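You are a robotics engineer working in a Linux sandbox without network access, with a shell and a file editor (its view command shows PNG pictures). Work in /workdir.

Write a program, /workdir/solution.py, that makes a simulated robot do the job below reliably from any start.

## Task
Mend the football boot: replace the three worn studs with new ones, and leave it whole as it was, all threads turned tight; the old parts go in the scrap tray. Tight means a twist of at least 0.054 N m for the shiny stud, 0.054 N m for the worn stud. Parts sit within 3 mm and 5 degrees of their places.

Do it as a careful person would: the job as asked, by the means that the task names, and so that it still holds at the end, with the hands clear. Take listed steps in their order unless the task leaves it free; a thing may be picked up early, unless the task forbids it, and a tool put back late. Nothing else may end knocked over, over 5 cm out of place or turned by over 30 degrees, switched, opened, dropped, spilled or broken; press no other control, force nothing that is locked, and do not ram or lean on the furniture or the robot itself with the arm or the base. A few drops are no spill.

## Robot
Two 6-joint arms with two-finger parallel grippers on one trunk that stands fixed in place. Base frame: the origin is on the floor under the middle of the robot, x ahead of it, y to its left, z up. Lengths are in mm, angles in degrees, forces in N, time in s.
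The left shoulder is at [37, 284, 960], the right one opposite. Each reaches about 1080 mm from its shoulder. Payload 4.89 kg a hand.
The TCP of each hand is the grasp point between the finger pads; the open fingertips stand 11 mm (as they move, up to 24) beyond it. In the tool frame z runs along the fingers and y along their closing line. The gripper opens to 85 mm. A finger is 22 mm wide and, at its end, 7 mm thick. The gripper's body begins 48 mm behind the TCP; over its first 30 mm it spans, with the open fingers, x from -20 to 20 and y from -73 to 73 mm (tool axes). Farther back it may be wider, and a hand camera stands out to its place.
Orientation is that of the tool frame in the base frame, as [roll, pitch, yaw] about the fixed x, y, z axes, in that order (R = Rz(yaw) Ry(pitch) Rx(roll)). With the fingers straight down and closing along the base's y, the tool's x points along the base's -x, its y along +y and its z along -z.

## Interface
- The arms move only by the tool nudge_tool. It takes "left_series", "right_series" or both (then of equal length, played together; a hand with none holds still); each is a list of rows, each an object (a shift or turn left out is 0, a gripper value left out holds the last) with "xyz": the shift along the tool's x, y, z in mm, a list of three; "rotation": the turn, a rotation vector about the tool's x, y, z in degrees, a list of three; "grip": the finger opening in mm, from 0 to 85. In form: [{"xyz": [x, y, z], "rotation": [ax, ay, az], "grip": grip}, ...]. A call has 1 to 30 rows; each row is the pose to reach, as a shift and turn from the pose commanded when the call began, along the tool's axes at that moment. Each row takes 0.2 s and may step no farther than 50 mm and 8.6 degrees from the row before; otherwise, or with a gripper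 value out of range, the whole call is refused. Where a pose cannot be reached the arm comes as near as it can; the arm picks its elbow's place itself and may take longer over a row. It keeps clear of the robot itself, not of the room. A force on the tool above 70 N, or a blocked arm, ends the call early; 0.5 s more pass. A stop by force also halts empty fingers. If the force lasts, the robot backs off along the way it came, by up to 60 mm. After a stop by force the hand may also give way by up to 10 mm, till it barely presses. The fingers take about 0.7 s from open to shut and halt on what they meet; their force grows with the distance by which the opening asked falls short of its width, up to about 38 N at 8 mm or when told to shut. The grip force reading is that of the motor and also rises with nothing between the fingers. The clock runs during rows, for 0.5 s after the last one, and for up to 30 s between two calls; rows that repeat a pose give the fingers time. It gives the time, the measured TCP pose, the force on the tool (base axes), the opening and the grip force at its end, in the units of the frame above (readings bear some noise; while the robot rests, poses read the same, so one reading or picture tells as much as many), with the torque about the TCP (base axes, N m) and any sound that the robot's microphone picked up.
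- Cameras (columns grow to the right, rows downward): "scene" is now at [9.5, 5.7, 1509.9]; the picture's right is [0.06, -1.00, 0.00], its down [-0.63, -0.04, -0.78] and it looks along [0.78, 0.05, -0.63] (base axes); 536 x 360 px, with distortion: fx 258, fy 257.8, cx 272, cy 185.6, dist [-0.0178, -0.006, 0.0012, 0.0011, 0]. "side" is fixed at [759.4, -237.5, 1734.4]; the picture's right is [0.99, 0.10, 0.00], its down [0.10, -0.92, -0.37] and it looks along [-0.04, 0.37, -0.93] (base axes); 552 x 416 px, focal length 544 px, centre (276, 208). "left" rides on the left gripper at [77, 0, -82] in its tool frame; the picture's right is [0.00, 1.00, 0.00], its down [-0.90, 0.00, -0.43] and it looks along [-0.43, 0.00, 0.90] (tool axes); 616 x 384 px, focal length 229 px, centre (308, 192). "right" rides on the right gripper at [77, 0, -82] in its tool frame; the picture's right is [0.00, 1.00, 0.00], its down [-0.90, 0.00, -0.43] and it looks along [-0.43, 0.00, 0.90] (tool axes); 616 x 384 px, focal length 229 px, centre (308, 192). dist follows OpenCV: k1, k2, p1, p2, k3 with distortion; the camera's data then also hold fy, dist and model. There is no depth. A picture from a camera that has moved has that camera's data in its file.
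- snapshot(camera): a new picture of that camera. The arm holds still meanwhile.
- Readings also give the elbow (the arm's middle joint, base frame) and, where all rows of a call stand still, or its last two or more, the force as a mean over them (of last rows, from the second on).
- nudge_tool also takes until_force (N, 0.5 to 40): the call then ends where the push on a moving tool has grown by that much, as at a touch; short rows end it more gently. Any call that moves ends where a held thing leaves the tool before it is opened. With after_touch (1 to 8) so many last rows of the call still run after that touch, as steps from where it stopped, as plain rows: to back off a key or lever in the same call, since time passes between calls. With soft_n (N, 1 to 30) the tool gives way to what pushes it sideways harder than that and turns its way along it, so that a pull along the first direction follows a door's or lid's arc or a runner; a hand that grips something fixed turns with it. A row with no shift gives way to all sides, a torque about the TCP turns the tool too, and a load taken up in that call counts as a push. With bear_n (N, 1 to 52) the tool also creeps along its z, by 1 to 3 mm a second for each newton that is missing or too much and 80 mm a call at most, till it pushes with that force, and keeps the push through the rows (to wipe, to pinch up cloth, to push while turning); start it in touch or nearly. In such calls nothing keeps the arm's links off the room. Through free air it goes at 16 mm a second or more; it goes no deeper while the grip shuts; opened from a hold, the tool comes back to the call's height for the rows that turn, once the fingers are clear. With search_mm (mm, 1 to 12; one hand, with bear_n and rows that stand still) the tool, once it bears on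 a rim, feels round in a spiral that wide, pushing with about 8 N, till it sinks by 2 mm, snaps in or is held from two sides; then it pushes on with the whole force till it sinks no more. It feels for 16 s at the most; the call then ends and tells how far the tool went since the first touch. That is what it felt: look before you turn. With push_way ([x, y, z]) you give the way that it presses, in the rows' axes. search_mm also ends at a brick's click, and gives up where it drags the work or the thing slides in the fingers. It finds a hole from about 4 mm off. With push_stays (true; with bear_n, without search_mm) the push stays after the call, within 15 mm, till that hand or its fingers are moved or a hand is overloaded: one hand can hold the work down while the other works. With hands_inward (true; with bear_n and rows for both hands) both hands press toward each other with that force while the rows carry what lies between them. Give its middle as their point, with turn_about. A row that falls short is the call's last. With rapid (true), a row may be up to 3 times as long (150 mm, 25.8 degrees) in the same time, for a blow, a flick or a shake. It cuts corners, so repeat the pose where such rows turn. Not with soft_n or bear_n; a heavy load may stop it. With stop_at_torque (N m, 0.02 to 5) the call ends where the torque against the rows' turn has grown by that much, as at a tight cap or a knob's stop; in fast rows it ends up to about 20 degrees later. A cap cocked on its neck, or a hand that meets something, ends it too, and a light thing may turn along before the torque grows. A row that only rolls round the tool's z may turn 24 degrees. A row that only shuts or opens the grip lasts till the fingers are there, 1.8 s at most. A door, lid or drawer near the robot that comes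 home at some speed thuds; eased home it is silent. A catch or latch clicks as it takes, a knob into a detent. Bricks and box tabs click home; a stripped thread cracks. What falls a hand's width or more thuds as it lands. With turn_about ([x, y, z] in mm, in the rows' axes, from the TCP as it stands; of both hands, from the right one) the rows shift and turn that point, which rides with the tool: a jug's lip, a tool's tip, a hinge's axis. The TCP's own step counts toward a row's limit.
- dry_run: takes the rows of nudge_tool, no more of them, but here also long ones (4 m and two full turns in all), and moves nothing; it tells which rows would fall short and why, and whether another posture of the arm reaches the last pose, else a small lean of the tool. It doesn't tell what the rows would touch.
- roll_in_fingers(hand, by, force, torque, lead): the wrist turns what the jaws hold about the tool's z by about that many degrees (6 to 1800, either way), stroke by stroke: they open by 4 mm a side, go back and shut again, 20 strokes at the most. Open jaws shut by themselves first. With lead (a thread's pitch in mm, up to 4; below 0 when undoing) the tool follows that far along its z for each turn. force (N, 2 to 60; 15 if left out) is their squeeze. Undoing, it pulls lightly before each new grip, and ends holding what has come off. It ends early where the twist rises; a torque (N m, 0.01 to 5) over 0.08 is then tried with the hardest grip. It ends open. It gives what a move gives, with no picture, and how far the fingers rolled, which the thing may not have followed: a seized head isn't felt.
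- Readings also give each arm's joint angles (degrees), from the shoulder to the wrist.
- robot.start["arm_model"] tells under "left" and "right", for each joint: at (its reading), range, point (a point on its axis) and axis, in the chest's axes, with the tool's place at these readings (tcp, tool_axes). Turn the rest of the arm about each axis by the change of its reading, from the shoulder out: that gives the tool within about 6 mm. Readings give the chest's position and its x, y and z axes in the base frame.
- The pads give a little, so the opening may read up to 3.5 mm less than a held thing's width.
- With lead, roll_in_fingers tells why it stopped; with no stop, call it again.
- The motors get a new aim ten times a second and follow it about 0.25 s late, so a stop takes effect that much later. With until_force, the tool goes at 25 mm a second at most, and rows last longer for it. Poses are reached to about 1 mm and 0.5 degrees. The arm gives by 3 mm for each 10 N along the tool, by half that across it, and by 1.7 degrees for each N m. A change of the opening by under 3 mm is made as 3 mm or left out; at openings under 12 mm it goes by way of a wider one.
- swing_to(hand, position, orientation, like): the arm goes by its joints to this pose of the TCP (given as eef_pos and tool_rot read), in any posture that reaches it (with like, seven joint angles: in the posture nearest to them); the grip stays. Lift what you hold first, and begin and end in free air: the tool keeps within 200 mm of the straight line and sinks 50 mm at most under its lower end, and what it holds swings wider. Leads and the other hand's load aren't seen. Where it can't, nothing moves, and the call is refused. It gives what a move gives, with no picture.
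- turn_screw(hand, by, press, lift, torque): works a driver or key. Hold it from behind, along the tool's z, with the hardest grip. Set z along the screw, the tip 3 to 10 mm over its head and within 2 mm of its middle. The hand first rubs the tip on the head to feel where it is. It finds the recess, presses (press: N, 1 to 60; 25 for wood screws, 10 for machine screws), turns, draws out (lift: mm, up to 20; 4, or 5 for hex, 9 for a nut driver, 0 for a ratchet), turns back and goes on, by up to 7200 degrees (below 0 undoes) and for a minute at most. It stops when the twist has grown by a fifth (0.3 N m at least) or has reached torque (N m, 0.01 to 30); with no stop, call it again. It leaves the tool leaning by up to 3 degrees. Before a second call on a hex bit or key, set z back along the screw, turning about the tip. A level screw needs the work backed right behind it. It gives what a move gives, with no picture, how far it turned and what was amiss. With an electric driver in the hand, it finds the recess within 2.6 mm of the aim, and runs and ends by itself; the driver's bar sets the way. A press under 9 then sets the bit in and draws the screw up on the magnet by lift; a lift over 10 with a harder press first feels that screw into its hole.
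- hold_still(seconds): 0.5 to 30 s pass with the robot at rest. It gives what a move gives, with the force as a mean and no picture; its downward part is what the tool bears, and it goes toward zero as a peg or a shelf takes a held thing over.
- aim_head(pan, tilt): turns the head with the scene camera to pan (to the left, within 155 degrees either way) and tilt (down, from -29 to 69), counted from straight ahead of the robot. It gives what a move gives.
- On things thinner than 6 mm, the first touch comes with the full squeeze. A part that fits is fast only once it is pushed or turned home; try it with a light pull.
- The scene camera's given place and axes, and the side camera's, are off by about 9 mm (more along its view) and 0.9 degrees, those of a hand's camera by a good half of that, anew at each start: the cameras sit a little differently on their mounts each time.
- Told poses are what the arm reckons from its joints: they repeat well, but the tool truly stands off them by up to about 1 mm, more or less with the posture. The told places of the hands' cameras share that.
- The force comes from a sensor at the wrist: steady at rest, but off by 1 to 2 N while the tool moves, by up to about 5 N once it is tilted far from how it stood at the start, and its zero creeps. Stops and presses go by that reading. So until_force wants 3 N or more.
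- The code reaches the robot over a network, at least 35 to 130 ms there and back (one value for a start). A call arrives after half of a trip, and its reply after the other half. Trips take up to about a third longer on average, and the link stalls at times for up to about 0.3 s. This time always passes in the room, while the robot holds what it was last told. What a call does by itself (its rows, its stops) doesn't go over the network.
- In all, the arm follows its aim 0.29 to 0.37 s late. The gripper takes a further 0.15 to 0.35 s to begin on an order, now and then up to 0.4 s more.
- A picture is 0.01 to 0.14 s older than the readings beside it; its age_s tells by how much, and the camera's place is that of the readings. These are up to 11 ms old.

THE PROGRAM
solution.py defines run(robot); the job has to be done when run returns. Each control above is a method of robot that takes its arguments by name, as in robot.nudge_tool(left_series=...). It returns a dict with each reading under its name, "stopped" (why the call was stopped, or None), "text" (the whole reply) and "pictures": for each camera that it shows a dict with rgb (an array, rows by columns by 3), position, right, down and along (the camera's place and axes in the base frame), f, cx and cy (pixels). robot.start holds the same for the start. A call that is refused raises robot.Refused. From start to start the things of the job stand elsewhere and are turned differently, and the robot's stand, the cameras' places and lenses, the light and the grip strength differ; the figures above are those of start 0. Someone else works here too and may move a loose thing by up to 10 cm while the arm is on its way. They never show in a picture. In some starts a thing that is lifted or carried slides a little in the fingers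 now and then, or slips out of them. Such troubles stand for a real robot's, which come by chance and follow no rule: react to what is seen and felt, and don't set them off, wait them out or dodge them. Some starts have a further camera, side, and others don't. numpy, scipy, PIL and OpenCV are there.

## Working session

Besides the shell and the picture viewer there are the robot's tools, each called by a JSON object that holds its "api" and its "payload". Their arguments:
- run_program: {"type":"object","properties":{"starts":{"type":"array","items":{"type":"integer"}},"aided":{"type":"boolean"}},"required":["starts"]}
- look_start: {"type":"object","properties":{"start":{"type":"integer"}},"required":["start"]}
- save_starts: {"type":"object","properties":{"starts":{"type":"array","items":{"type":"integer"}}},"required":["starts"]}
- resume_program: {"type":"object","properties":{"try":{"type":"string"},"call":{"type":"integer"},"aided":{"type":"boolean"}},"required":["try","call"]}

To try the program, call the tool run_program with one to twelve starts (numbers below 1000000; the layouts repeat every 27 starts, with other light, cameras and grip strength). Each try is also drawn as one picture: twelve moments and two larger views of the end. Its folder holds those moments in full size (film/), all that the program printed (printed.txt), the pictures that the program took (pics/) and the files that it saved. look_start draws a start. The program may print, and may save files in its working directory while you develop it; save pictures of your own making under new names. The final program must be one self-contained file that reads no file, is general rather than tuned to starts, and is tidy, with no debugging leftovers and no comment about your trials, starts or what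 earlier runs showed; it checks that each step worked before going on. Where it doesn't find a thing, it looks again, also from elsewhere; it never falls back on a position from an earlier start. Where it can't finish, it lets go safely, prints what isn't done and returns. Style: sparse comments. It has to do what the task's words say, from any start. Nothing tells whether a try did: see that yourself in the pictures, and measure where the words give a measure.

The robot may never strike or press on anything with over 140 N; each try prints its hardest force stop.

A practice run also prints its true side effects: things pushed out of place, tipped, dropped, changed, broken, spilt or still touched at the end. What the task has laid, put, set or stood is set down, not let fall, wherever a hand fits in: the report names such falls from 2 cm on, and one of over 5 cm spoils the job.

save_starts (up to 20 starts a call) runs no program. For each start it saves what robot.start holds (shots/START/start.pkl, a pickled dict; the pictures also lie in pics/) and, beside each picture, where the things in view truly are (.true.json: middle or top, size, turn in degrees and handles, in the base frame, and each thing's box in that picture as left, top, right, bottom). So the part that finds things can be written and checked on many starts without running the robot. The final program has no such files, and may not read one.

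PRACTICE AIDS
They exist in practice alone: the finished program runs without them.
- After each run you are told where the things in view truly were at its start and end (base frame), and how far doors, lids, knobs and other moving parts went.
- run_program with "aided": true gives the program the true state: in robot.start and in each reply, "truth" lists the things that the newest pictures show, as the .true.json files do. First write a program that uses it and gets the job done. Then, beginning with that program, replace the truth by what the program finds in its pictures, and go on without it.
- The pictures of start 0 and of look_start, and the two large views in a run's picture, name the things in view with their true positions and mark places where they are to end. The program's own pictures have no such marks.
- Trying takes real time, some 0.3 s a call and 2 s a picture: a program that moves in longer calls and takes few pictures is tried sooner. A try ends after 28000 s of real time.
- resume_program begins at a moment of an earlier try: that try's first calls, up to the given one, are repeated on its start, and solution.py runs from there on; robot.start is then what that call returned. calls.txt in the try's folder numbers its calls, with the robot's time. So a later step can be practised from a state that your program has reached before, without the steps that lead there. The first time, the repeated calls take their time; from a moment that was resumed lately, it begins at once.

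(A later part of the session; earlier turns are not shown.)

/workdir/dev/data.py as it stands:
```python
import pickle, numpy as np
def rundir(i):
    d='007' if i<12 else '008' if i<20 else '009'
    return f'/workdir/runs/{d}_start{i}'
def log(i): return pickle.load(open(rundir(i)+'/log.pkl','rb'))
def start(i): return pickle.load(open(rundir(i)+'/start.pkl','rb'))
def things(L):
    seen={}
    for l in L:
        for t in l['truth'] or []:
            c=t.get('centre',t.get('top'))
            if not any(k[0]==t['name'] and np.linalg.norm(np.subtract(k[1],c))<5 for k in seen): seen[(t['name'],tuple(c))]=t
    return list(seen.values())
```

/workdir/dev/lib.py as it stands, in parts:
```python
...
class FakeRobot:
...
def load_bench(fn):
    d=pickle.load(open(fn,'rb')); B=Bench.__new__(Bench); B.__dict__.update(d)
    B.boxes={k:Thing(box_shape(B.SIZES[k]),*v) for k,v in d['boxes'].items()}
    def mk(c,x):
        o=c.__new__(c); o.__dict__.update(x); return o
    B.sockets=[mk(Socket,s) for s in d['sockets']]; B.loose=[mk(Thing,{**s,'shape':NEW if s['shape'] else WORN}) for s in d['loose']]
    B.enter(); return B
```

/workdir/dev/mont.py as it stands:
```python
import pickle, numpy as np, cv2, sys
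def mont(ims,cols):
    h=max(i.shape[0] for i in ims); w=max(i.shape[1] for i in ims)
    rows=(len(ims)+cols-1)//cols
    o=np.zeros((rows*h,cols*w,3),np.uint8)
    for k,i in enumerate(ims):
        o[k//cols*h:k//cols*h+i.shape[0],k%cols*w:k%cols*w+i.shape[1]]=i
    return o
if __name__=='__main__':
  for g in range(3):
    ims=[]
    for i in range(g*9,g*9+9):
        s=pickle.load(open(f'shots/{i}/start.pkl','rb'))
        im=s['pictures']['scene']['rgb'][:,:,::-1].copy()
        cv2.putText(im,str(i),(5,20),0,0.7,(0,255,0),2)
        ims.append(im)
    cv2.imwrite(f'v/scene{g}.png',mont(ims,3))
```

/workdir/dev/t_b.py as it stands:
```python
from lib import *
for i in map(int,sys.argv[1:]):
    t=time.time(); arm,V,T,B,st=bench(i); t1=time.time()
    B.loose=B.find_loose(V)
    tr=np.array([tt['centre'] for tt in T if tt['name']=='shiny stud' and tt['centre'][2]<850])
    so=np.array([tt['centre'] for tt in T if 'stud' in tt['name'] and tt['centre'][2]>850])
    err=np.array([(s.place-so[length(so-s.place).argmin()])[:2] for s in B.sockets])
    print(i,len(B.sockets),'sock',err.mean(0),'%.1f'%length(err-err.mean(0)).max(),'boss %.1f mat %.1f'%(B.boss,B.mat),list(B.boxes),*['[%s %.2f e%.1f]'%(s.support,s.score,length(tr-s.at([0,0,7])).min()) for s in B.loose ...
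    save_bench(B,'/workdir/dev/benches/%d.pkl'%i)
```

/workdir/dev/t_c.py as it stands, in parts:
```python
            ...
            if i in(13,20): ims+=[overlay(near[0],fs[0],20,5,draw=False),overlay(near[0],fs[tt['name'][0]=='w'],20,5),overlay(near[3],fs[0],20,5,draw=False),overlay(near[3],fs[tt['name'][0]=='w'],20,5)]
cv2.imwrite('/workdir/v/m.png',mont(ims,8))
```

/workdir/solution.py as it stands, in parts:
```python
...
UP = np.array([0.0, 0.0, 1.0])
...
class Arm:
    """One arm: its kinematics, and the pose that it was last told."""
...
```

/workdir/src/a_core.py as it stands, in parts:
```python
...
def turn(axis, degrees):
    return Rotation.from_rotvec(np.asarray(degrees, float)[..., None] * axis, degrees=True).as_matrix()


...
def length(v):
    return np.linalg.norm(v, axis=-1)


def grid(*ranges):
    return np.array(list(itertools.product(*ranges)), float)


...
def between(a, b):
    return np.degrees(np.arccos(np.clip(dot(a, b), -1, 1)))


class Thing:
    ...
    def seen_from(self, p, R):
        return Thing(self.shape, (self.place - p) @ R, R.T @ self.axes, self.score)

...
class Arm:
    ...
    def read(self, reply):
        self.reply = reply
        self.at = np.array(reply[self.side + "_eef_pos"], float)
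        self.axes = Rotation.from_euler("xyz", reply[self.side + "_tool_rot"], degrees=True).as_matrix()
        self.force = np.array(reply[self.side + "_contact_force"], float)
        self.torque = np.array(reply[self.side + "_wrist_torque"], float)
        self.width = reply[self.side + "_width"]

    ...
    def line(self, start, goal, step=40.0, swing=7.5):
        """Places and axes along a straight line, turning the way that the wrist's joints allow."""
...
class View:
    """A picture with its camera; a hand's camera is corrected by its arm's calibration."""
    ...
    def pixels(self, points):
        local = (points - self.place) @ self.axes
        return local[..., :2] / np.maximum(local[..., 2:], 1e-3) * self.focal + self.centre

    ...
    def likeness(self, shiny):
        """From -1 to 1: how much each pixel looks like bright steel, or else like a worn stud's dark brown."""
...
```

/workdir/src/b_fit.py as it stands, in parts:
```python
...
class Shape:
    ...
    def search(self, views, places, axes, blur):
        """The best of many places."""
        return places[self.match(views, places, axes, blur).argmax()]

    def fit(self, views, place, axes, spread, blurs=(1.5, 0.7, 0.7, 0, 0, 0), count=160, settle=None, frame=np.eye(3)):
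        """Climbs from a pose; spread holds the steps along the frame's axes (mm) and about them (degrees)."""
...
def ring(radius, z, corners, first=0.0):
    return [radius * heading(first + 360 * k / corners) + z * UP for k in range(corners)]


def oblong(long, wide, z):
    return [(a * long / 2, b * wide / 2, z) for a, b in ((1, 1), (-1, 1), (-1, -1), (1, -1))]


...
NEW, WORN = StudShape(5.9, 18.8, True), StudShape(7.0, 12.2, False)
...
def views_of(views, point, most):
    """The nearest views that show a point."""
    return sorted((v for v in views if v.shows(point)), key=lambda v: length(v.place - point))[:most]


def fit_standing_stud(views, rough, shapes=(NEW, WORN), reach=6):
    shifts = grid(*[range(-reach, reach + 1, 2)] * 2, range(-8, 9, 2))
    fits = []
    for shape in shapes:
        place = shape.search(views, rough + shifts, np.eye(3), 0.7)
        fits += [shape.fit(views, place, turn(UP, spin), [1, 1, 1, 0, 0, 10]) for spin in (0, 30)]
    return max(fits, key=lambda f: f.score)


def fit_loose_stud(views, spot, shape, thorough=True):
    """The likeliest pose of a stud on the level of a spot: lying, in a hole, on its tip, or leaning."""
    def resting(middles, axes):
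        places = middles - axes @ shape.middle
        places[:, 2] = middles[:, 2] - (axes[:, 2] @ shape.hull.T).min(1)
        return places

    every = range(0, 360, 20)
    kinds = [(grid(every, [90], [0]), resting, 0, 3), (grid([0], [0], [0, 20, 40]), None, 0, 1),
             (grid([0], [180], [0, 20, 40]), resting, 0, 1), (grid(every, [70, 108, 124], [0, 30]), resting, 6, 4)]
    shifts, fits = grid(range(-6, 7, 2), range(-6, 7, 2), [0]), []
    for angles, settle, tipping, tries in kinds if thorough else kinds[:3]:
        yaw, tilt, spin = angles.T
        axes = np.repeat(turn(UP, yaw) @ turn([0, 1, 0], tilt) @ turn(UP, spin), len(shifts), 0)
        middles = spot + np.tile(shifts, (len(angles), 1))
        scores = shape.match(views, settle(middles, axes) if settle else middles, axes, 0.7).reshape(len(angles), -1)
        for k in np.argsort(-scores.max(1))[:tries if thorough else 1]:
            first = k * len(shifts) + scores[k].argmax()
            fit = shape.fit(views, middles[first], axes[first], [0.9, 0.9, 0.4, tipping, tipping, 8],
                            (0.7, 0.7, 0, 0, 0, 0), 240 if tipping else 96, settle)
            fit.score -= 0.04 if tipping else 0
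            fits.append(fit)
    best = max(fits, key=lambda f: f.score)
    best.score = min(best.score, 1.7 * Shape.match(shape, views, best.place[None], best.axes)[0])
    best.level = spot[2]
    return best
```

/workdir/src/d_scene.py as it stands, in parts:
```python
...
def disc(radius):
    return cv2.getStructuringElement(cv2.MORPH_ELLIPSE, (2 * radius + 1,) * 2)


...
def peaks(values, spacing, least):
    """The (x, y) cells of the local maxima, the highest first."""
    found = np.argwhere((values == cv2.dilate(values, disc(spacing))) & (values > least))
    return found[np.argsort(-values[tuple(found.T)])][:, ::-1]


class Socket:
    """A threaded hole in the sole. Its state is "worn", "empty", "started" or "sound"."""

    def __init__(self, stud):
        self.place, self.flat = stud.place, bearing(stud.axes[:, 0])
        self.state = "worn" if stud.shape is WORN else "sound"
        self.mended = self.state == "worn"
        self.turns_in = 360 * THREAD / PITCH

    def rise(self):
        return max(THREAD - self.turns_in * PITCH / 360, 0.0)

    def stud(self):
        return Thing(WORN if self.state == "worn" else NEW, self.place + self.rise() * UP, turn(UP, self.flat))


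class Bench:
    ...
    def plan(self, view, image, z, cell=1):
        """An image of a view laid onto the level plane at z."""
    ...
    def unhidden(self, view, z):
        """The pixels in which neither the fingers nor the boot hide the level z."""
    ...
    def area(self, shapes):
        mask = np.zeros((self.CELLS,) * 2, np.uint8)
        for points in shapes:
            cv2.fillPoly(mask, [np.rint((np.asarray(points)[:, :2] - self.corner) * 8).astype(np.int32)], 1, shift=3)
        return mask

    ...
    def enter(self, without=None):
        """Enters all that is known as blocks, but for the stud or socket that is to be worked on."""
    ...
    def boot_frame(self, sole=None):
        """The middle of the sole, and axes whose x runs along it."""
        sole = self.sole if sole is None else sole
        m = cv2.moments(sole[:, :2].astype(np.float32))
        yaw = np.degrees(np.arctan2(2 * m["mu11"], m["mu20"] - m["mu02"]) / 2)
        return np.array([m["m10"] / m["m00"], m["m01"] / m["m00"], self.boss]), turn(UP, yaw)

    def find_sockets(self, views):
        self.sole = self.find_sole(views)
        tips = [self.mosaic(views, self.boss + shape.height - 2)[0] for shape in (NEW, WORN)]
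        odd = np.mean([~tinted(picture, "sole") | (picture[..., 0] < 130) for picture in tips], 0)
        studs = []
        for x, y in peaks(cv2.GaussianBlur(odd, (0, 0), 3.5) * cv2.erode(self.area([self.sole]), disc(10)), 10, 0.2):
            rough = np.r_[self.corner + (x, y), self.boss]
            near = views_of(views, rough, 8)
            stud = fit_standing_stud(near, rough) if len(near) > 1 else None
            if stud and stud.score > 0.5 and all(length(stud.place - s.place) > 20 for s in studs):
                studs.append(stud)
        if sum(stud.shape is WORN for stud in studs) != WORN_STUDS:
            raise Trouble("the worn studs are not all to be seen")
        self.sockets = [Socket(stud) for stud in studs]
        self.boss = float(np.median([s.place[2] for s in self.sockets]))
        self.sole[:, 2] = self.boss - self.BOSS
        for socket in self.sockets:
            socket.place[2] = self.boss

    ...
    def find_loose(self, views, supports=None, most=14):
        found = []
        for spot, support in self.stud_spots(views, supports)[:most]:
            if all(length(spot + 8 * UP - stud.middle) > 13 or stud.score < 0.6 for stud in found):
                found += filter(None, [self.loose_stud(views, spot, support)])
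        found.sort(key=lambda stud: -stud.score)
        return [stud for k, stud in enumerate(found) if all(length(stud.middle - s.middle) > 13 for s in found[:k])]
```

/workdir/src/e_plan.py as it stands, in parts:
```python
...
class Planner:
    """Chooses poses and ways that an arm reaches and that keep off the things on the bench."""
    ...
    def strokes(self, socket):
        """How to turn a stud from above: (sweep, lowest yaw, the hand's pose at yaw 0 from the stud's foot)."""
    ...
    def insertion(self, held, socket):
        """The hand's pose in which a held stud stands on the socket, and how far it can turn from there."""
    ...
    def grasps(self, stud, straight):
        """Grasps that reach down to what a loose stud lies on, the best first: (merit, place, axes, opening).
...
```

```bash
cd /workdir && python - <<'E'
p='src/d_scene.py'; s=open(p).read()
a=s.index('        tips = [self.mosaic'); b=s.index('        if sum(stud.shape is WORN')
s=s[:a]+'''        inside, found = cv2.erode(self.area([self.sole]), disc(7)), []
        for shape in (NEW, WORN):
            z = self.boss + shape.height - 1
            seen = [self.plan(v, self.unhidden(v, z), z) == 255 for v in views]
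            like = sum(self.plan(v, np.maximum(v.likeness(shape.shiny), 0), z) * free for v, free in zip(views, seen))
            like = cv2.GaussianBlur(like / (np.sum(seen, 0) + 0.5), (0, 0), 3.0)
            for x, y in peaks((like - cv2.GaussianBlur(like, (0, 0), 8.0)) * inside, 10, 0.1)[:10]:
                rough = np.r_[self.corner + (x, y), self.boss]
                near = views_of(views, rough, 8)
                found += [fit_standing_stud(near, rough, shape)] if len(near) > 1 else []
        studs = best_apart([stud for stud in found if stud.score > 0.55], 20)
'''+s[b:]
s=s.replace('''        found.sort(key=lambda stud: -stud.score)
        return [stud for k, stud in enumerate(found) if all(length(stud.middle - s.middle) > 13 for s in found[:k])]
''','''        return best_apart(found, 13)
''')
s=s.replace('''class Socket:''','''def best_apart(studs, gap):
    """Of fits that lie close together, keeps the best."""
    studs = sorted(studs, key=lambda stud: -stud.score)
    middles = [stud.at(stud.shape.middle) for stud in studs]
    return [stud for k, stud in enumerate(studs) if all(length(middles[k] - other) > gap for other in middles[:k])]


class Socket:''')
open(p,'w').write(s)
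p='src/b_fit.py'; s=open(p).read()
a=s.index('def fit_standing_stud'); b=s.index('def fit_loose_stud')
s=s[:a]+'''def fit_standing_stud(views, rough, shape):
    place = shape.search(views, rough + grid(range(-6, 7, 2), range(-6, 7, 2), range(-8, 9, 2)), np.eye(3), 0.7)
    return max((shape.fit(views, place, turn(UP, spin), [1, 1, 1, 0, 0, 10]) for spin in (0, 30)), key=lambda f: f.score)


'''+s[b:]
open(p,'w').write(s)
E
cd dev; (python t_b.py $(seq 0 13) > /tmp/a.txt 2>&1 &) ; python t_b.py $(seq 14 26) > /tmp/b.txt 2>&1; sleep 30; cat /tmp/a.txt /tmp/b.txt | sed "s/\['plate', 'rack', 'tray'\]//"
```

```text
0 6 sock [-0.13 -0.53] 0.4 boss 902.6 mat 742.2  [table 0.97 e0.8] [table 0.93 e1.3] [table 0.86 e1.9] [tray 0.47 e189.2] 6 12
1 6 sock [ 0.07 -0.98] 0.9 boss 901.8 mat 742.3  [table 0.97 e1.6] [table 0.81 e2.3] [table 0.81 e1.6] [plate 0.54 e59.1] 6 11
2 6 sock [-0.33 -0.19] 0.3 boss 901.8 mat 741.6  [table 0.88 e1.2] [rack 0.85 e1.1] [rack 0.84 e0.4] [plate 0.49 e101.1] 6 11
3 6 sock [ 0.5 -1.4] 0.9 boss 902.5 mat 742.4  [table 0.91 e1.0] [table 0.84 e1.5] [table 0.73 e352.9] [table 0.69 e1.9] [table 0.56 e386.8] [tray 0.45 e220.4] 6 13
4 6 sock [-0.1  -0.36] 0.5 boss 901.2 mat 741.5  [table 0.83 e1.1] [table 0.80 e1.0] [table 0.79 e1.4] [table 0.75 e361.2] [table 0.54 e407.7] 6 13
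5 6 sock [ 0.18 -0.01] 0.3 boss 902.0 mat 741.5  [table 0.98 e0.6] [table 0.94 e1.5] [table 0.90 e0.5] 6 9
6 6 sock [-0.2  -0.62] 0.4 boss 901.4 mat 741.4  [table 0.97 e0.9] [table 0.83 e2.0] [rack 0.82 e1.3] [tray 0.47 e227.5] 6 11
7 6 sock [1.15 0.42] 0.4 boss 901.9 mat 742.0  [table 0.86 e1.8] [table 0.85 e2.0] [table 0.81 e1.2] 6 10
8 6 sock [-0.21  0.15] 0.5 boss 901.3 mat 742.3  [table 0.85 e0.6] [rack 0.84 e0.5] [table 0.65 e3.9] [table 0.60 e353.1] [table 0.56 e329.0] 6 12
9 6 sock [-1.24 -0.75] 0.9 boss 901.0 mat 741.5  [table 0.86 e2.2] [table 0.83 e0.9] [table 0.73 e1.2] [table 0.49 e365.8] 6 12
10 6 sock [ 0.08 -0.75] 1.0 boss 901.5 mat 742.0  [table 0.93 e0.7] [table 0.71 e0.7] [table 0.64 e1.4] [table 0.49 e428.8] 7 11
11 6 sock [0.18 0.82] 0.5 boss 901.7 mat 741.9  [table 0.91 e1.0] [table 0.81 e1.2] [table 0.77 e1.0] 6 9
12 6 sock [-0.26 -0.41] 0.4 boss 901.2 mat 742.0  [table 0.85 e0.7] [table 0.85 e0.9] [table 0.75 e0.7] 6 9
13 6 sock [-0.01 -1.12] 0.5 boss 900.8 mat 742.0  [table 0.69 e1.3] [table 0.54 e1.2] [table 0.47 e1.5] 6 8
14 6 sock [0.31 0.58] 0.4 boss 902.1 mat 742.7  [table 0.65 e0.9] [table 0.61 e1.3] [table 0.59 e2.4] 6 9
15 6 sock [-0.63 -0.78] 0.5 boss 902.1 mat 742.6  [table 1.00 e2.2] [table 0.97 e2.1] [table 0.95 e2.1] [table 0.47 e425.4] [plate 0.46 e132.4] 6 11
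16 6 sock [-0.34  0.27] 0.9 boss 901.0 mat 741.6  [table 0.74 e1.1] [table 0.73 e1.6] [table 0.70 e1.1] 6 11
17 6 sock [ 0.06 -1.28] 0.9 boss 902.0 mat 741.8  [table 0.90 e0.9] [table 0.88 e0.9] [table 0.70 e1.1] [table 0.57 e365.4] [table 0.49 e347.2] 6 14
18 6 sock [0.17 0.31] 0.4 boss 901.6 mat 741.2  [table 0.93 e0.5] [table 0.86 e0.3] [table 0.86 e0.5] 6 9
19 6 sock [0.87 0.28] 0.4 boss 901.7 mat 742.5  [table 0.69 e1.9] [table 0.64 e2.1] [table 0.61 e1.9] [table 0.53 e353.5] 6 11
20 6 sock [0.48 0.39] 0.3 boss 900.9 mat 741.4  [table 0.85 e1.6] [table 0.74 e0.7] [table 0.73 e1.7] [table 0.56 e346.9] 6 9
21 6 sock [ 0.05 -0.02] 0.5 boss 902.0 mat 742.5  [table 0.81 e1.0] [table 0.76 e1.2] [table 0.60 e1.8] 6 10
22 6 sock [-0.11 -0.99] 0.7 boss 901.4 mat 741.8  [table 0.83 e1.1] [table 0.79 e0.6] [table 0.73 e1.6] [table 0.48 e377.2] 6 11
23 6 sock [0.21 0.39] 0.4 boss 901.7 mat 742.1  [table 0.93 e1.3] [table 0.84 e1.1] [rack 0.78 e0.9] [plate 0.56 e120.1] 7 9
24 6 sock [-0.29 -1.27] 0.8 boss 901.1 mat 741.3  [table 0.81 e0.2] [rack 0.79 e0.8] [table 0.79 e0.8] [table 0.57 e403.0] 7 12
25 6 sock [-0.46 -0.67] 0.9 boss 901.8 mat 742.5  [table 0.82 e2.0] [table 0.77 e1.0] [table 0.66 e0.4] [table 0.49 e369.2] 6 10
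26 6 sock [ 0.92 -0.3 ] 0.6 boss 902.3 mat 742.0  [rack 0.84 e1.8] [table 0.75 e2.3] [table 0.69 e366.8] [table 0.64 e3.5] [table 0.51 e377.6] 6 12
```

```bash
cd /workdir/dev && cat > t_p.py <<'E'
from lib import *
for i in map(int,sys.argv[1:]):
    B=load_bench('benches/%d.pkl'%i); st=data.start(i); arms=[Arm(FakeRobot(st),s) for s in('left','right')]
    B.loose=[s for s in B.loose if length(s.middle-B.boxes['rack'].place)<130 and s.support!='plate']
    t=time.time(); out=[]
    for s in sorted(B.sockets,key=lambda s:s.place[0]):
        if s.state=='worn':
            B.enter(s)
            for a in arms:
                m,pl=Planner(B,a).strokes(s)
                out.append('%s:%s'%(a.side[0],'%d/%d'%(pl[0],between(pl[2][1][:,2],-UP)+.5) if pl else '-'))
            out.append('|')
    print(i,*out,'%.1fs'%(time.time()-t))
    for s in B.sockets:
        if s.state=='worn': s.state='empty'
    for stud in B.loose:
        out=[]; t=time.time()
        for a in arms[::-1]:
            P=Planner(B,a); B.enter(stud)
            g=P.grasps(stud,True); e=P.grasps(stud,False)
            o=a.side[0]+' ex '+('%.1f l%d o%d'%(e[0][0],between(e[0][2][:,2],-UP),e[0][3]) if e else '-')
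            if g:
                held=stud.seen_from(*g[0][1:3]); o+=' st %.1f th%d cam%+d'%(g[0][0],between(g[0][2][:,2],-stud.axes[:,2]),np.sign(held.axes[0,2]))
                for s in sorted(B.sockets,key=lambda s:s.place[0]):
                    if s.state=='empty':
                        B.enter(s); r=P.insertion(held,s); o+=' %.1f/%d'%(r[0],r[2]) if r else ' -'
            out.append(o.ljust(62))
        print('   ',np.round(stud.middle).astype(int),'t%3d'%between(stud.axes[:,2],UP),*out,'%.1fs'%(time.time()-t),flush=True)
E
(python t_p.py $(seq 0 13) > /tmp/a.txt 2>&1 &) ; python t_p.py $(seq 14 26) > /tmp/b.txt 2>&1; sleep 20; cat /tmp/a.txt /tmp/b.txt
```

```text
0 l:336/0 r:340/0 | l:340/0 r:148/14 | l:104/20 r:124/20 | 0.4s
    [818 -57 751] t107 r ex -                                                         l ex -                                                         1.0s
    [ 825 -146  750] t 89 r ex -                                                         l ex -                                                         0.8s
    [ 859 -143  751] t 93 r ex -                                                         l ex -                                                         0.8s
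1 l:336/0 r:336/0 | l:340/0 r:104/26 | l:140/8 r:80/26 | 0.5s
    [884  43 750] t 89 r ex -                                                         l ex -                                                         0.4s
    [902 -16 751] t 95 r ex 14.2 l7 o34                                               l ex 13.8 l15 o34                                              0.4s
    [733  36 750] t 89 r ex 10.6 l15 o34                                              l ex 10.6 l15 o34                                              1.4s
2 l:336/0 r:340/0 | l:340/0 r:148/14 | l:124/26 r:124/20 | 0.5s
    [886 -56 751] t117 r ex -                                                         l ex -                                                         0.5s
    [ 863 -105  768] t  0 r ex 12.3 l0 o28 st 12.3 th0 cam+0 9.5/60 - -                  l ex - st 11.1 th18 cam+1 11.4/60 11.4/60 10.4/45              1.1s
    [ 773 -105  769] t  0 r ex 13.2 l0 o28 st 13.2 th0 cam+0 9.5/60 - -                  l ex 13.2 l0 o28 st 13.2 th0 cam+0 9.5/60 9.5/60 -             1.8s
3 l:340/0 r:340/0 | l:336/0 r:336/0 | l:92/26 r:140/14 | 0.5s
    [ 897 -191  750] t 89 r ex 14.6 l0 o28                                               l ex -                                                         0.8s
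    [ 774 -195  750] t 89 r ex 13.7 l0 o34                                               l ex 11.1 l8 o34                                               0.8s
    [ 875 -120  750] t 89 r ex 11.0 l15 o34                                              l ex -                                                         0.6s
4 l:340/0 r:340/0 | l:136/14 r:336/0 | l:- r:168/8 | 0.4s
    [ 902 -176  749] t 89 r ex 8.0 l15 o34                                               l ex -                                                         0.5s
    [ 784 -248  750] t 89 r ex 13.7 l0 o34                                               l ex -                                                         1.0s
    [ 900 -218  750] t 89 r ex 8.7 l0 o31                                                l ex -                                                         0.7s
5 l:340/0 r:340/0 | l:136/14 r:336/0 | l:- r:168/8 | 0.4s
    [ 780 -244  749] t 89 r ex 14.6 l0 o34                                               l ex -                                                         0.7s
    [ 853 -246  749] t 95 r ex 12.5 l0 o34                                               l ex -                                                         0.8s
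    [ 794 -165  749] t 89 r ex -                                                         l ex -                                                         0.8s
6 l:336/0 r:340/0 | l:340/0 r:148/14 | l:104/20 r:124/20 | 0.6s
    [ 904 -141  749] t 94 r ex 14.4 l0 o28                                               l ex -                                                         0.8s
    [898 -72 749] t100 r ex 11.8 l15 o34                                              l ex -                                                         0.5s
    [ 818 -106  768] t  0 r ex 12.3 l0 o28 st 12.3 th0 cam+0 9.5/60 - -                  l ex - st 11.9 th6 cam+1 11.5/60 11.5/60 -                     1.4s
7 l:340/0 r:340/0 | l:132/14 r:336/0 | l:- r:164/8 | 0.5s
    [ 791 -240  750] t 89 r ex 11.0 l0 o34 st 8.6 th77 cam-1 6.9/45 - -                  l ex -                                                         1.0s
    [ 880 -233  749] t 89 r ex 14.6 l0 o28 st 11.0 th77 cam-1 6.7/35 - -                 l ex -                                                         1.0s
    [ 741 -232  750] t 89 r ex 14.6 l0 o34                                               l ex 13.6 l8 o34                                               1.0s
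8 l:336/0 r:340/0 | l:340/0 r:148/14 | l:124/26 r:124/20 | 0.5s
    [732 -83 749] t 89 r ex 12.2 l8 o34                                               l ex 12.2 l8 o34                                               1.1s
    [ 863 -105  769] t  0 r ex 12.4 l0 o28 st 12.4 th0 cam+0 9.5/60 - -                  l ex - st 11.2 th18 cam+1 11.4/60 11.4/60 10.4/45              1.1s
    [879 -70 753] t102 r ex 12.3 l15 o34                                              l ex -                                                         0.7s
9 l:336/0 r:340/0 | l:340/0 r:148/14 | l:108/20 r:124/20 | 0.5s
    [ 773 -143  748] t 96 r ex 11.2 l0 o31                                               l ex 11.2 l0 o31                                               0.9s
    [ 730 -118  749] t 89 r ex 13.7 l0 o34                                               l ex 13.7 l0 o34                                               1.2s
    [827 -66 749] t 89 r ex 6.7 l26 o34                                               l ex -                                                         1.1s
10 l:336/0 r:340/0 | l:340/0 r:148/14 | l:104/20 r:124/20 | 0.5s
    [ 760 -137  750] t 89 r ex 14.6 l0 o34                                               l ex 14.6 l0 o34                                               1.2s
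    [ 814 -149  749] t 89 r ex 14.6 l0 o34                                               l ex 13.9 l8 o34                                               0.9s
    [ 883 -127  752] t120 r ex 12.4 l0 o31                                               l ex -                                                         0.9s
11 l:336/0 r:336/0 | l:340/0 r:104/26 | l:156/14 r:80/26 | 0.5s
    [827  35 749] t 95 r ex -                                                         l ex -                                                         1.0s
    [853 -41 750] t 85 r ex 10.0 l0 o34                                               l ex 8.4 l8 o34                                                0.8s
    [901  -2 749] t 89 r ex 12.0 l8 o34                                               l ex 8.0 l15 o34                                               0.3s
12 l:340/0 r:340/0 | l:336/0 r:336/0 | l:96/26 r:140/14 | 0.5s
    [ 834 -206  748] t 89 r ex 14.6 l0 o34                                               l ex -                                                         0.5s
    [ 783 -177  750] t 89 r ex 11.9 l0 o34                                               l ex 10.9 l8 o34                                               0.9s
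    [ 868 -186  749] t 89 r ex -                                                         l ex -                                                         0.6s
13 l:336/0 r:340/0 | l:340/0 r:124/20 | l:120/14 r:112/26 | 0.5s
    [837 -15 749] t 89 r ex -                                                         l ex -                                                         0.8s
    [748 -20 752] t 69 r ex 9.4 l15 o31                                               l ex 9.4 l15 o31                                               1.3s
    [738 -73 751] t113 r ex 13.4 l0 o34                                               l ex 13.4 l0 o34                                               1.5s
14 l:336/0 r:340/0 | l:340/0 r:120/20 | l:120/14 r:108/26 | 0.5s
    [789 -17 749] t 89 r ex 8.7 l15 o31                                               l ex 8.7 l15 o31                                               1.0s
    [761 -88 750] t 89 r ex 13.4 l8 o34                                               l ex 13.4 l8 o34                                               1.3s
    [840 -19 752] t113 r ex -                                                         l ex -                                                         1.0s
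15 l:336/0 r:340/0 | l:340/0 r:148/14 | l:124/26 r:124/20 | 0.5s
    [ 780 -134  751] t 95 r ex 9.4 l15 o34                                               l ex 9.4 l15 o34                                               1.1s
    [ 820 -146  751] t 89 r ex 12.7 l0 o34                                               l ex 9.3 l15 o34                                               0.8s
    [ 894 -142  751] t 89 r ex 13.7 l0 o34                                               l ex -                                                         0.9s
16 l:80/26 r:340/0 | l:- r:336/0 | l:- r:340/0 | 0.5s
    [ 766 -424  749] t 93 r ex -                                                         l ex -                                                         0.5s
    [ 744 -519  749] t 96 r ex 14.5 l0 o34                                               l ex -                                                         0.8s
    [ 785 -480  750] t107 r ex 12.3 l15 o34                                              l ex -                                                         0.6s
17 l:340/0 r:340/0 | l:336/0 r:336/0 | l:92/26 r:140/14 | 0.4s
    [ 731 -127  750] t 89 r ex 13.0 l8 o31                                               l ex 13.0 l8 o31                                               1.2s
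    [ 799 -195  750] t 89 r ex 9.9 l0 o31                                                l ex -                                                         0.7s
    [ 863 -120  753] t128 r ex -                                                         l ex -                                                         0.8s
18 l:336/0 r:336/0 | l:340/0 r:104/26 | l:156/14 r:80/26 | 0.5s
    [786 -42 749] t 89 r ex 14.6 l0 o34                                               l ex 14.6 l0 o34                                               1.1s
    [751  34 749] t 89 r ex 8.8 l15 o31                                               l ex 8.8 l15 o31                                               1.3s
    [904  -1 749] t 89 r ex 12.6 l8 o28                                               l ex 8.8 l15 o25                                               0.3s
19 l:336/0 r:336/0 | l:340/0 r:104/26 | l:136/8 r:80/26 | 0.5s
    [750  32 750] t 89 r ex 11.8 l15 o34                                              l ex 11.8 l15 o34                                              1.4s
    [807  32 749] t 89 r ex 10.6 l15 o34                                              l ex 10.6 l15 o34                                              0.8s
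    [853  34 750] t 89 r ex -                                                         l ex -                                                         0.8s
20 l:336/0 r:340/0 | l:336/0 r:148/14 | l:124/26 r:124/20 | 0.5s
    [763 -54 752] t179 r ex 7.8 l15 o28                                               l ex 7.8 l15 o28                                               2.1s
    [ 808 -158  748] t 89 r ex 14.0 l0 o31                                               l ex 11.9 l15 o34                                              0.7s
    [ 852 -144  749] t 89 r ex 10.6 l0 o34                                               l ex 6.7 l15 o31                                               0.7s
21 l:336/0 r:336/0 | l:340/0 r:104/26 | l:140/8 r:80/26 | 0.5s
    [806 -42 750] t 94 r ex -                                                         l ex -                                                         1.1s
    [902 -28 750] t 89 r ex 14.1 l8 o34                                               l ex 12.0 l15 o34                                              0.3s
    [770  32 751] t 81 r ex -                                                         l ex -                                                         1.3s
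22 l:336/0 r:340/0 | l:340/0 r:148/14 | l:124/26 r:124/20 | 0.5s
    [733 -91 749] t 89 r ex 13.3 l8 o34                                               l ex 13.3 l8 o34                                               1.4s
    [ 779 -168  748] t 89 r ex 9.2 l0 o34                                                l ex 7.3 l8 o34                                                0.6s
    [908 -84 750] t105 r ex 11.0 l15 o31                                              l ex -                                                         0.6s
23 l:336/0 r:340/0 | l:336/0 r:148/14 | l:104/20 r:124/20 | 0.6s
    [ 716 -128  750] t 89 r ex 14.6 l0 o28 st 9.6 th78 cam-1 6.2/45 - -                  l ex 14.6 l0 o28 st 9.6 th78 cam-1 4.8/35 - -                  2.2s
    [ 903 -118  749] t 89 r ex 11.2 l0 o31                                               l ex -                                                         0.6s
    [ 819 -105  768] t  0 r ex 12.2 l0 o28 st 12.2 th0 cam+0 9.5/60 - -                  l ex - st 11.8 th6 cam+1 11.5/60 11.5/60 -                     1.3s
24 l:336/0 r:340/0 | l:340/0 r:148/14 | l:104/20 r:124/20 | 0.5s
    [ 880 -136  749] t 89 r ex 14.6 l0 o28                                               l ex -                                                         0.9s
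    [ 755 -104  768] t  0 r ex 13.0 l0 o28 st 13.0 th0 cam+0 9.5/60 - -                  l ex 13.0 l0 o28 st 13.0 th0 cam+0 9.5/60 9.5/60 -             2.0s
    [ 828 -146  749] t 89 r ex 14.6 l0 o28                                               l ex 9.6 l15 o28                                               0.6s
25 l:336/0 r:336/0 | l:340/0 r:104/26 | l:140/8 r:80/26 | 0.5s
    [741  28 750] t 89 r ex 13.4 l15 o34                                              l ex 13.4 l15 o34                                              1.4s
    [820 -49 750] t 89 r ex -                                                         l ex -                                                         0.9s
    [850 -64 748] t 89 r ex -                                                         l ex -                                                         0.6s
26 l:336/0 r:340/0 | l:340/0 r:120/20 | l:136/20 r:112/26 | 0.6s
    [762 -41 768] t  0 r ex 12.5 l0 o28 st 12.5 th0 cam+0 9.5/60 - -                  l ex 12.5 l0 o28 st 12.5 th0 cam+0 9.5/60 9.5/60 -             1.7s
    [732 -77 750] t 97 r ex 14.5 l0 o34                                               l ex 14.5 l0 o34                                               1.4s
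    [889 -32 750] t 89 r ex -                                                         l ex -                                                         0.4s
```

```bash
cd /workdir/dev && cat > t_plan.py <<'E'
from lib import *
ims=[]
for i in map(int,sys.argv[1:]):
    B=load_bench('benches/%d.pkl'%i); c,ax=B.boot_frame(); z=2.2
    im=np.full((int(190*z),int(270*z),3),255,np.uint8)
    f=lambda P:np.rint((((np.asarray(P)-c)@ax)[:,:2]*[1,-1]+[135,-25])*z).astype(np.int32)
    ys,xs=np.nonzero(B.blocks['clutter'][0]<=0); q=f(np.c_[xs+B.corner[0],ys+B.corner[1],0*xs])
    for x,y in q: cv2.circle(im,(int(x),int(y)),2,(200,200,200),-1)
    for n,col in (('plate',(90,90,90)),('rack',(60,150,220))): cv2.fillPoly(im,[f(B.boxes[n].at(oblong(*B.SIZES[n])))],col)
    cv2.polylines(im,[f(B.sole)],True,(0,80,255),1)
    for s in B.loose:
        h=s.at(NEW.hull)
        for part in (h[:28],np.vstack([h[28:],s.at(ring(2.3,0,8))])): cv2.fillPoly(im,[cv2.convexHull(f(part))],(255,0,0))
        cv2.putText(im,'%d'%between(s.axes[:,2],UP),tuple(f([s.middle])[0]+[-10,4]),0,0.4,(255,255,255),1)
    cv2.putText(im,str(i),(3,20),0,0.7,(0,0,255),2); cv2.rectangle(im,(0,0),im.shape[1::-1],0,2); ims.append(im)
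cv2.imwrite('/workdir/v/m.png',mont(ims,3))
E
python t_plan.py 0 1 2 5 11 12 13 14 16 17 19 21 25 26 9
```

```text
(no output)
```

View /workdir/v/m.png

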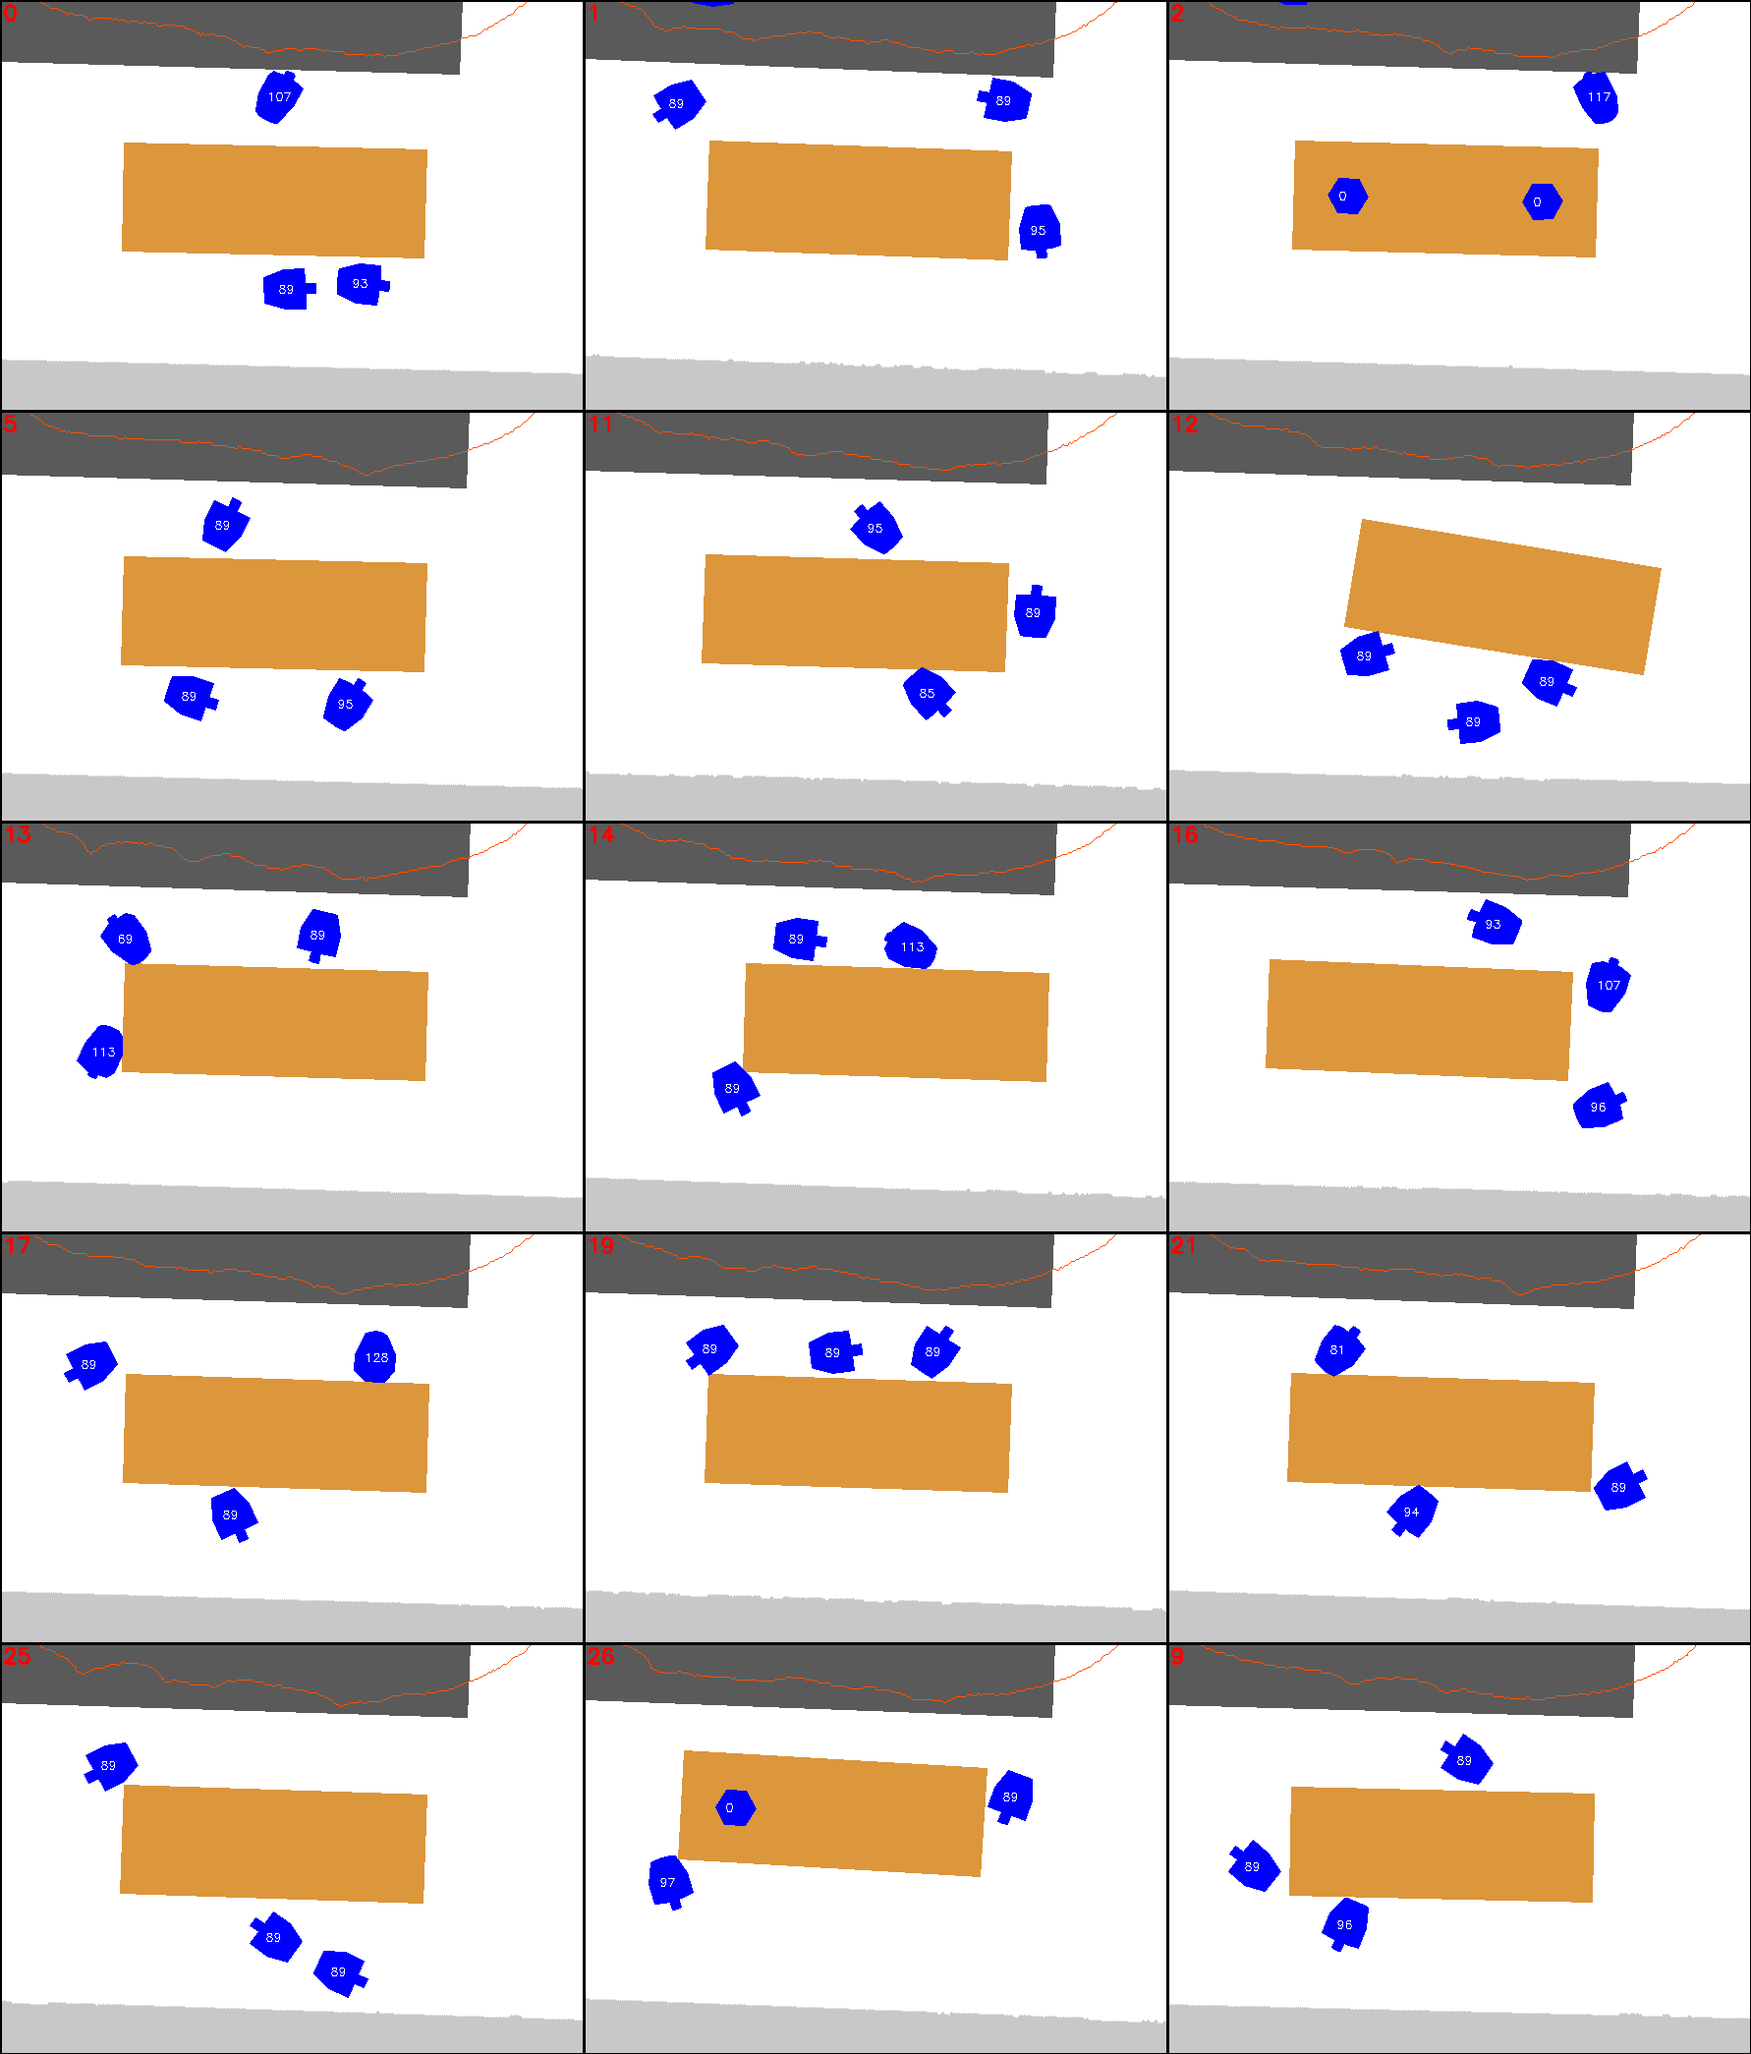

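```bash
cd /workdir/dev && cat handfig.py; grep -l hand ../runs/00[789]*/calls.txt | head; python - <<'E'
import data
for i in range(27):
    n=[l['tag'] for l in data.log(i) if l['tag']=='hand']
    if n: print(i,len(n))
E
```

```text
import sys; sys.path.insert(0,'dev'); sys.path.insert(0,'src')
from a_core import *
import data
L=data.log(0)
from mont import mont
ims=[]
for l in L[15:19]:
    v=View(l['pic']); s=l['state']
    p=np.array(s['right_eef_pos']); R=Rotation.from_euler('xyz',s['right_tool_rot'],degrees=True).as_matrix()
    # rectified picture in the tool plane that faces the camera
    d=R.T@(v.place-p); ax=0 if abs(d[1])>abs(d[0]) else 1
    u,w=np.meshgrid(np.arange(-130,130,1/3),np.arange(-240,40,1/3))
    P=np.zeros(u.shape+(3,)); P[...,ax]=u; P[...,2]=w
    px=v.pixels(P@R.T+p).astype(np.float32)
    im=cv2.remap(v.rgb[:,:,::-1],px[...,0],px[...,1],cv2.INTER_CUBIC)
    im=(255*(im/255.)**0.5).astype(np.uint8)
    for k in range(-120,130,20):
        cv2.line(im,((k+130)*3,0),((k+130)*3,840),(0,160,0),1); cv2.putText(im,str(k),((k+130)*3,12),0,0.4,(0,0,255))
    for k in range(-240,40,20):
        cv2.line(im,(0,(k+240)*3),(780,(k+240)*3),(0,160,0),1); cv2.putText(im,str(k),(0,(k+240)*3),0,0.4,(0,0,255))
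    print(d,ax,s['right_width'])
    ims.append(im)
cv2.imwrite('v/m.png',mont(ims,2))
0 4
```

```bash
cd /workdir/dev && cat > handfig2.py <<'E'
from lib import *
L=data.log(0); ims=[]
for l in L[15:19]:
    v=View(l['pic']); s=l['state']
    p=np.array(s['right_eef_pos']); R=Rotation.from_euler('xyz',s['right_tool_rot'],degrees=True).as_matrix()
    d=R.T@(v.place-p); ax=0 if abs(d[1])>abs(d[0]) else 1
    z=6
    u,w=np.meshgrid(np.arange(-75,75,1/z),np.arange(-70,40,1/z))
    P=np.zeros(u.shape+(3,)); P[...,ax]=u; P[...,2]=w
    px=v.pixels(P@R.T+p).astype(np.float32)
    im=cv2.remap(v.rgb[:,:,::-1],px[...,0],px[...,1],cv2.INTER_CUBIC)
    im=(255*(im/255.)**0.55).astype(np.uint8)
    for k in range(-70,75,10): cv2.putText(im,str(k),((k+75)*z,12),0,0.4,(0,0,255)); cv2.line(im,((k+75)*z,0),((k+75)*z,20),(0,160,0),1)
    for k in range(-70,40,10): cv2.putText(im,str(k),(0,(k+70)*z),0,0.4,(0,0,255)); cv2.line(im,(0,(k+70)*z),(30,(k+70)*z),(0,160,0),1)
    print(d,ax,s['right_width']); ims.append(im)
cv2.imwrite('../v/m.png',mont(ims,2))
E
python handfig2.py; python -c "import mujoco" ; ls /workdir/runs/003_start0 /workdir/runs/003_start0/film | head -30
```

```text
[  1.72 306.38  -4.96] 0 85.2
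[-306.28    0.63   -4.97] 1 85.2
[ -2.18 306.59  -4.7 ] 0 29.6
[-305.82    1.24   -4.83] 1 29.6
/workdir/runs/003_start0:
calls.txt
film
film.png
log.pkl
pics
printed.txt
solution.py

/workdir/runs/003_start0/film:
00_0s.png
01_0s.png
02_3s.png
03_3s.png
04_8s.png
05_8s.png
06_15s.png
07_15s.png
08_20s.png
09_20s.png
10_24s.png
11_24s.png
```

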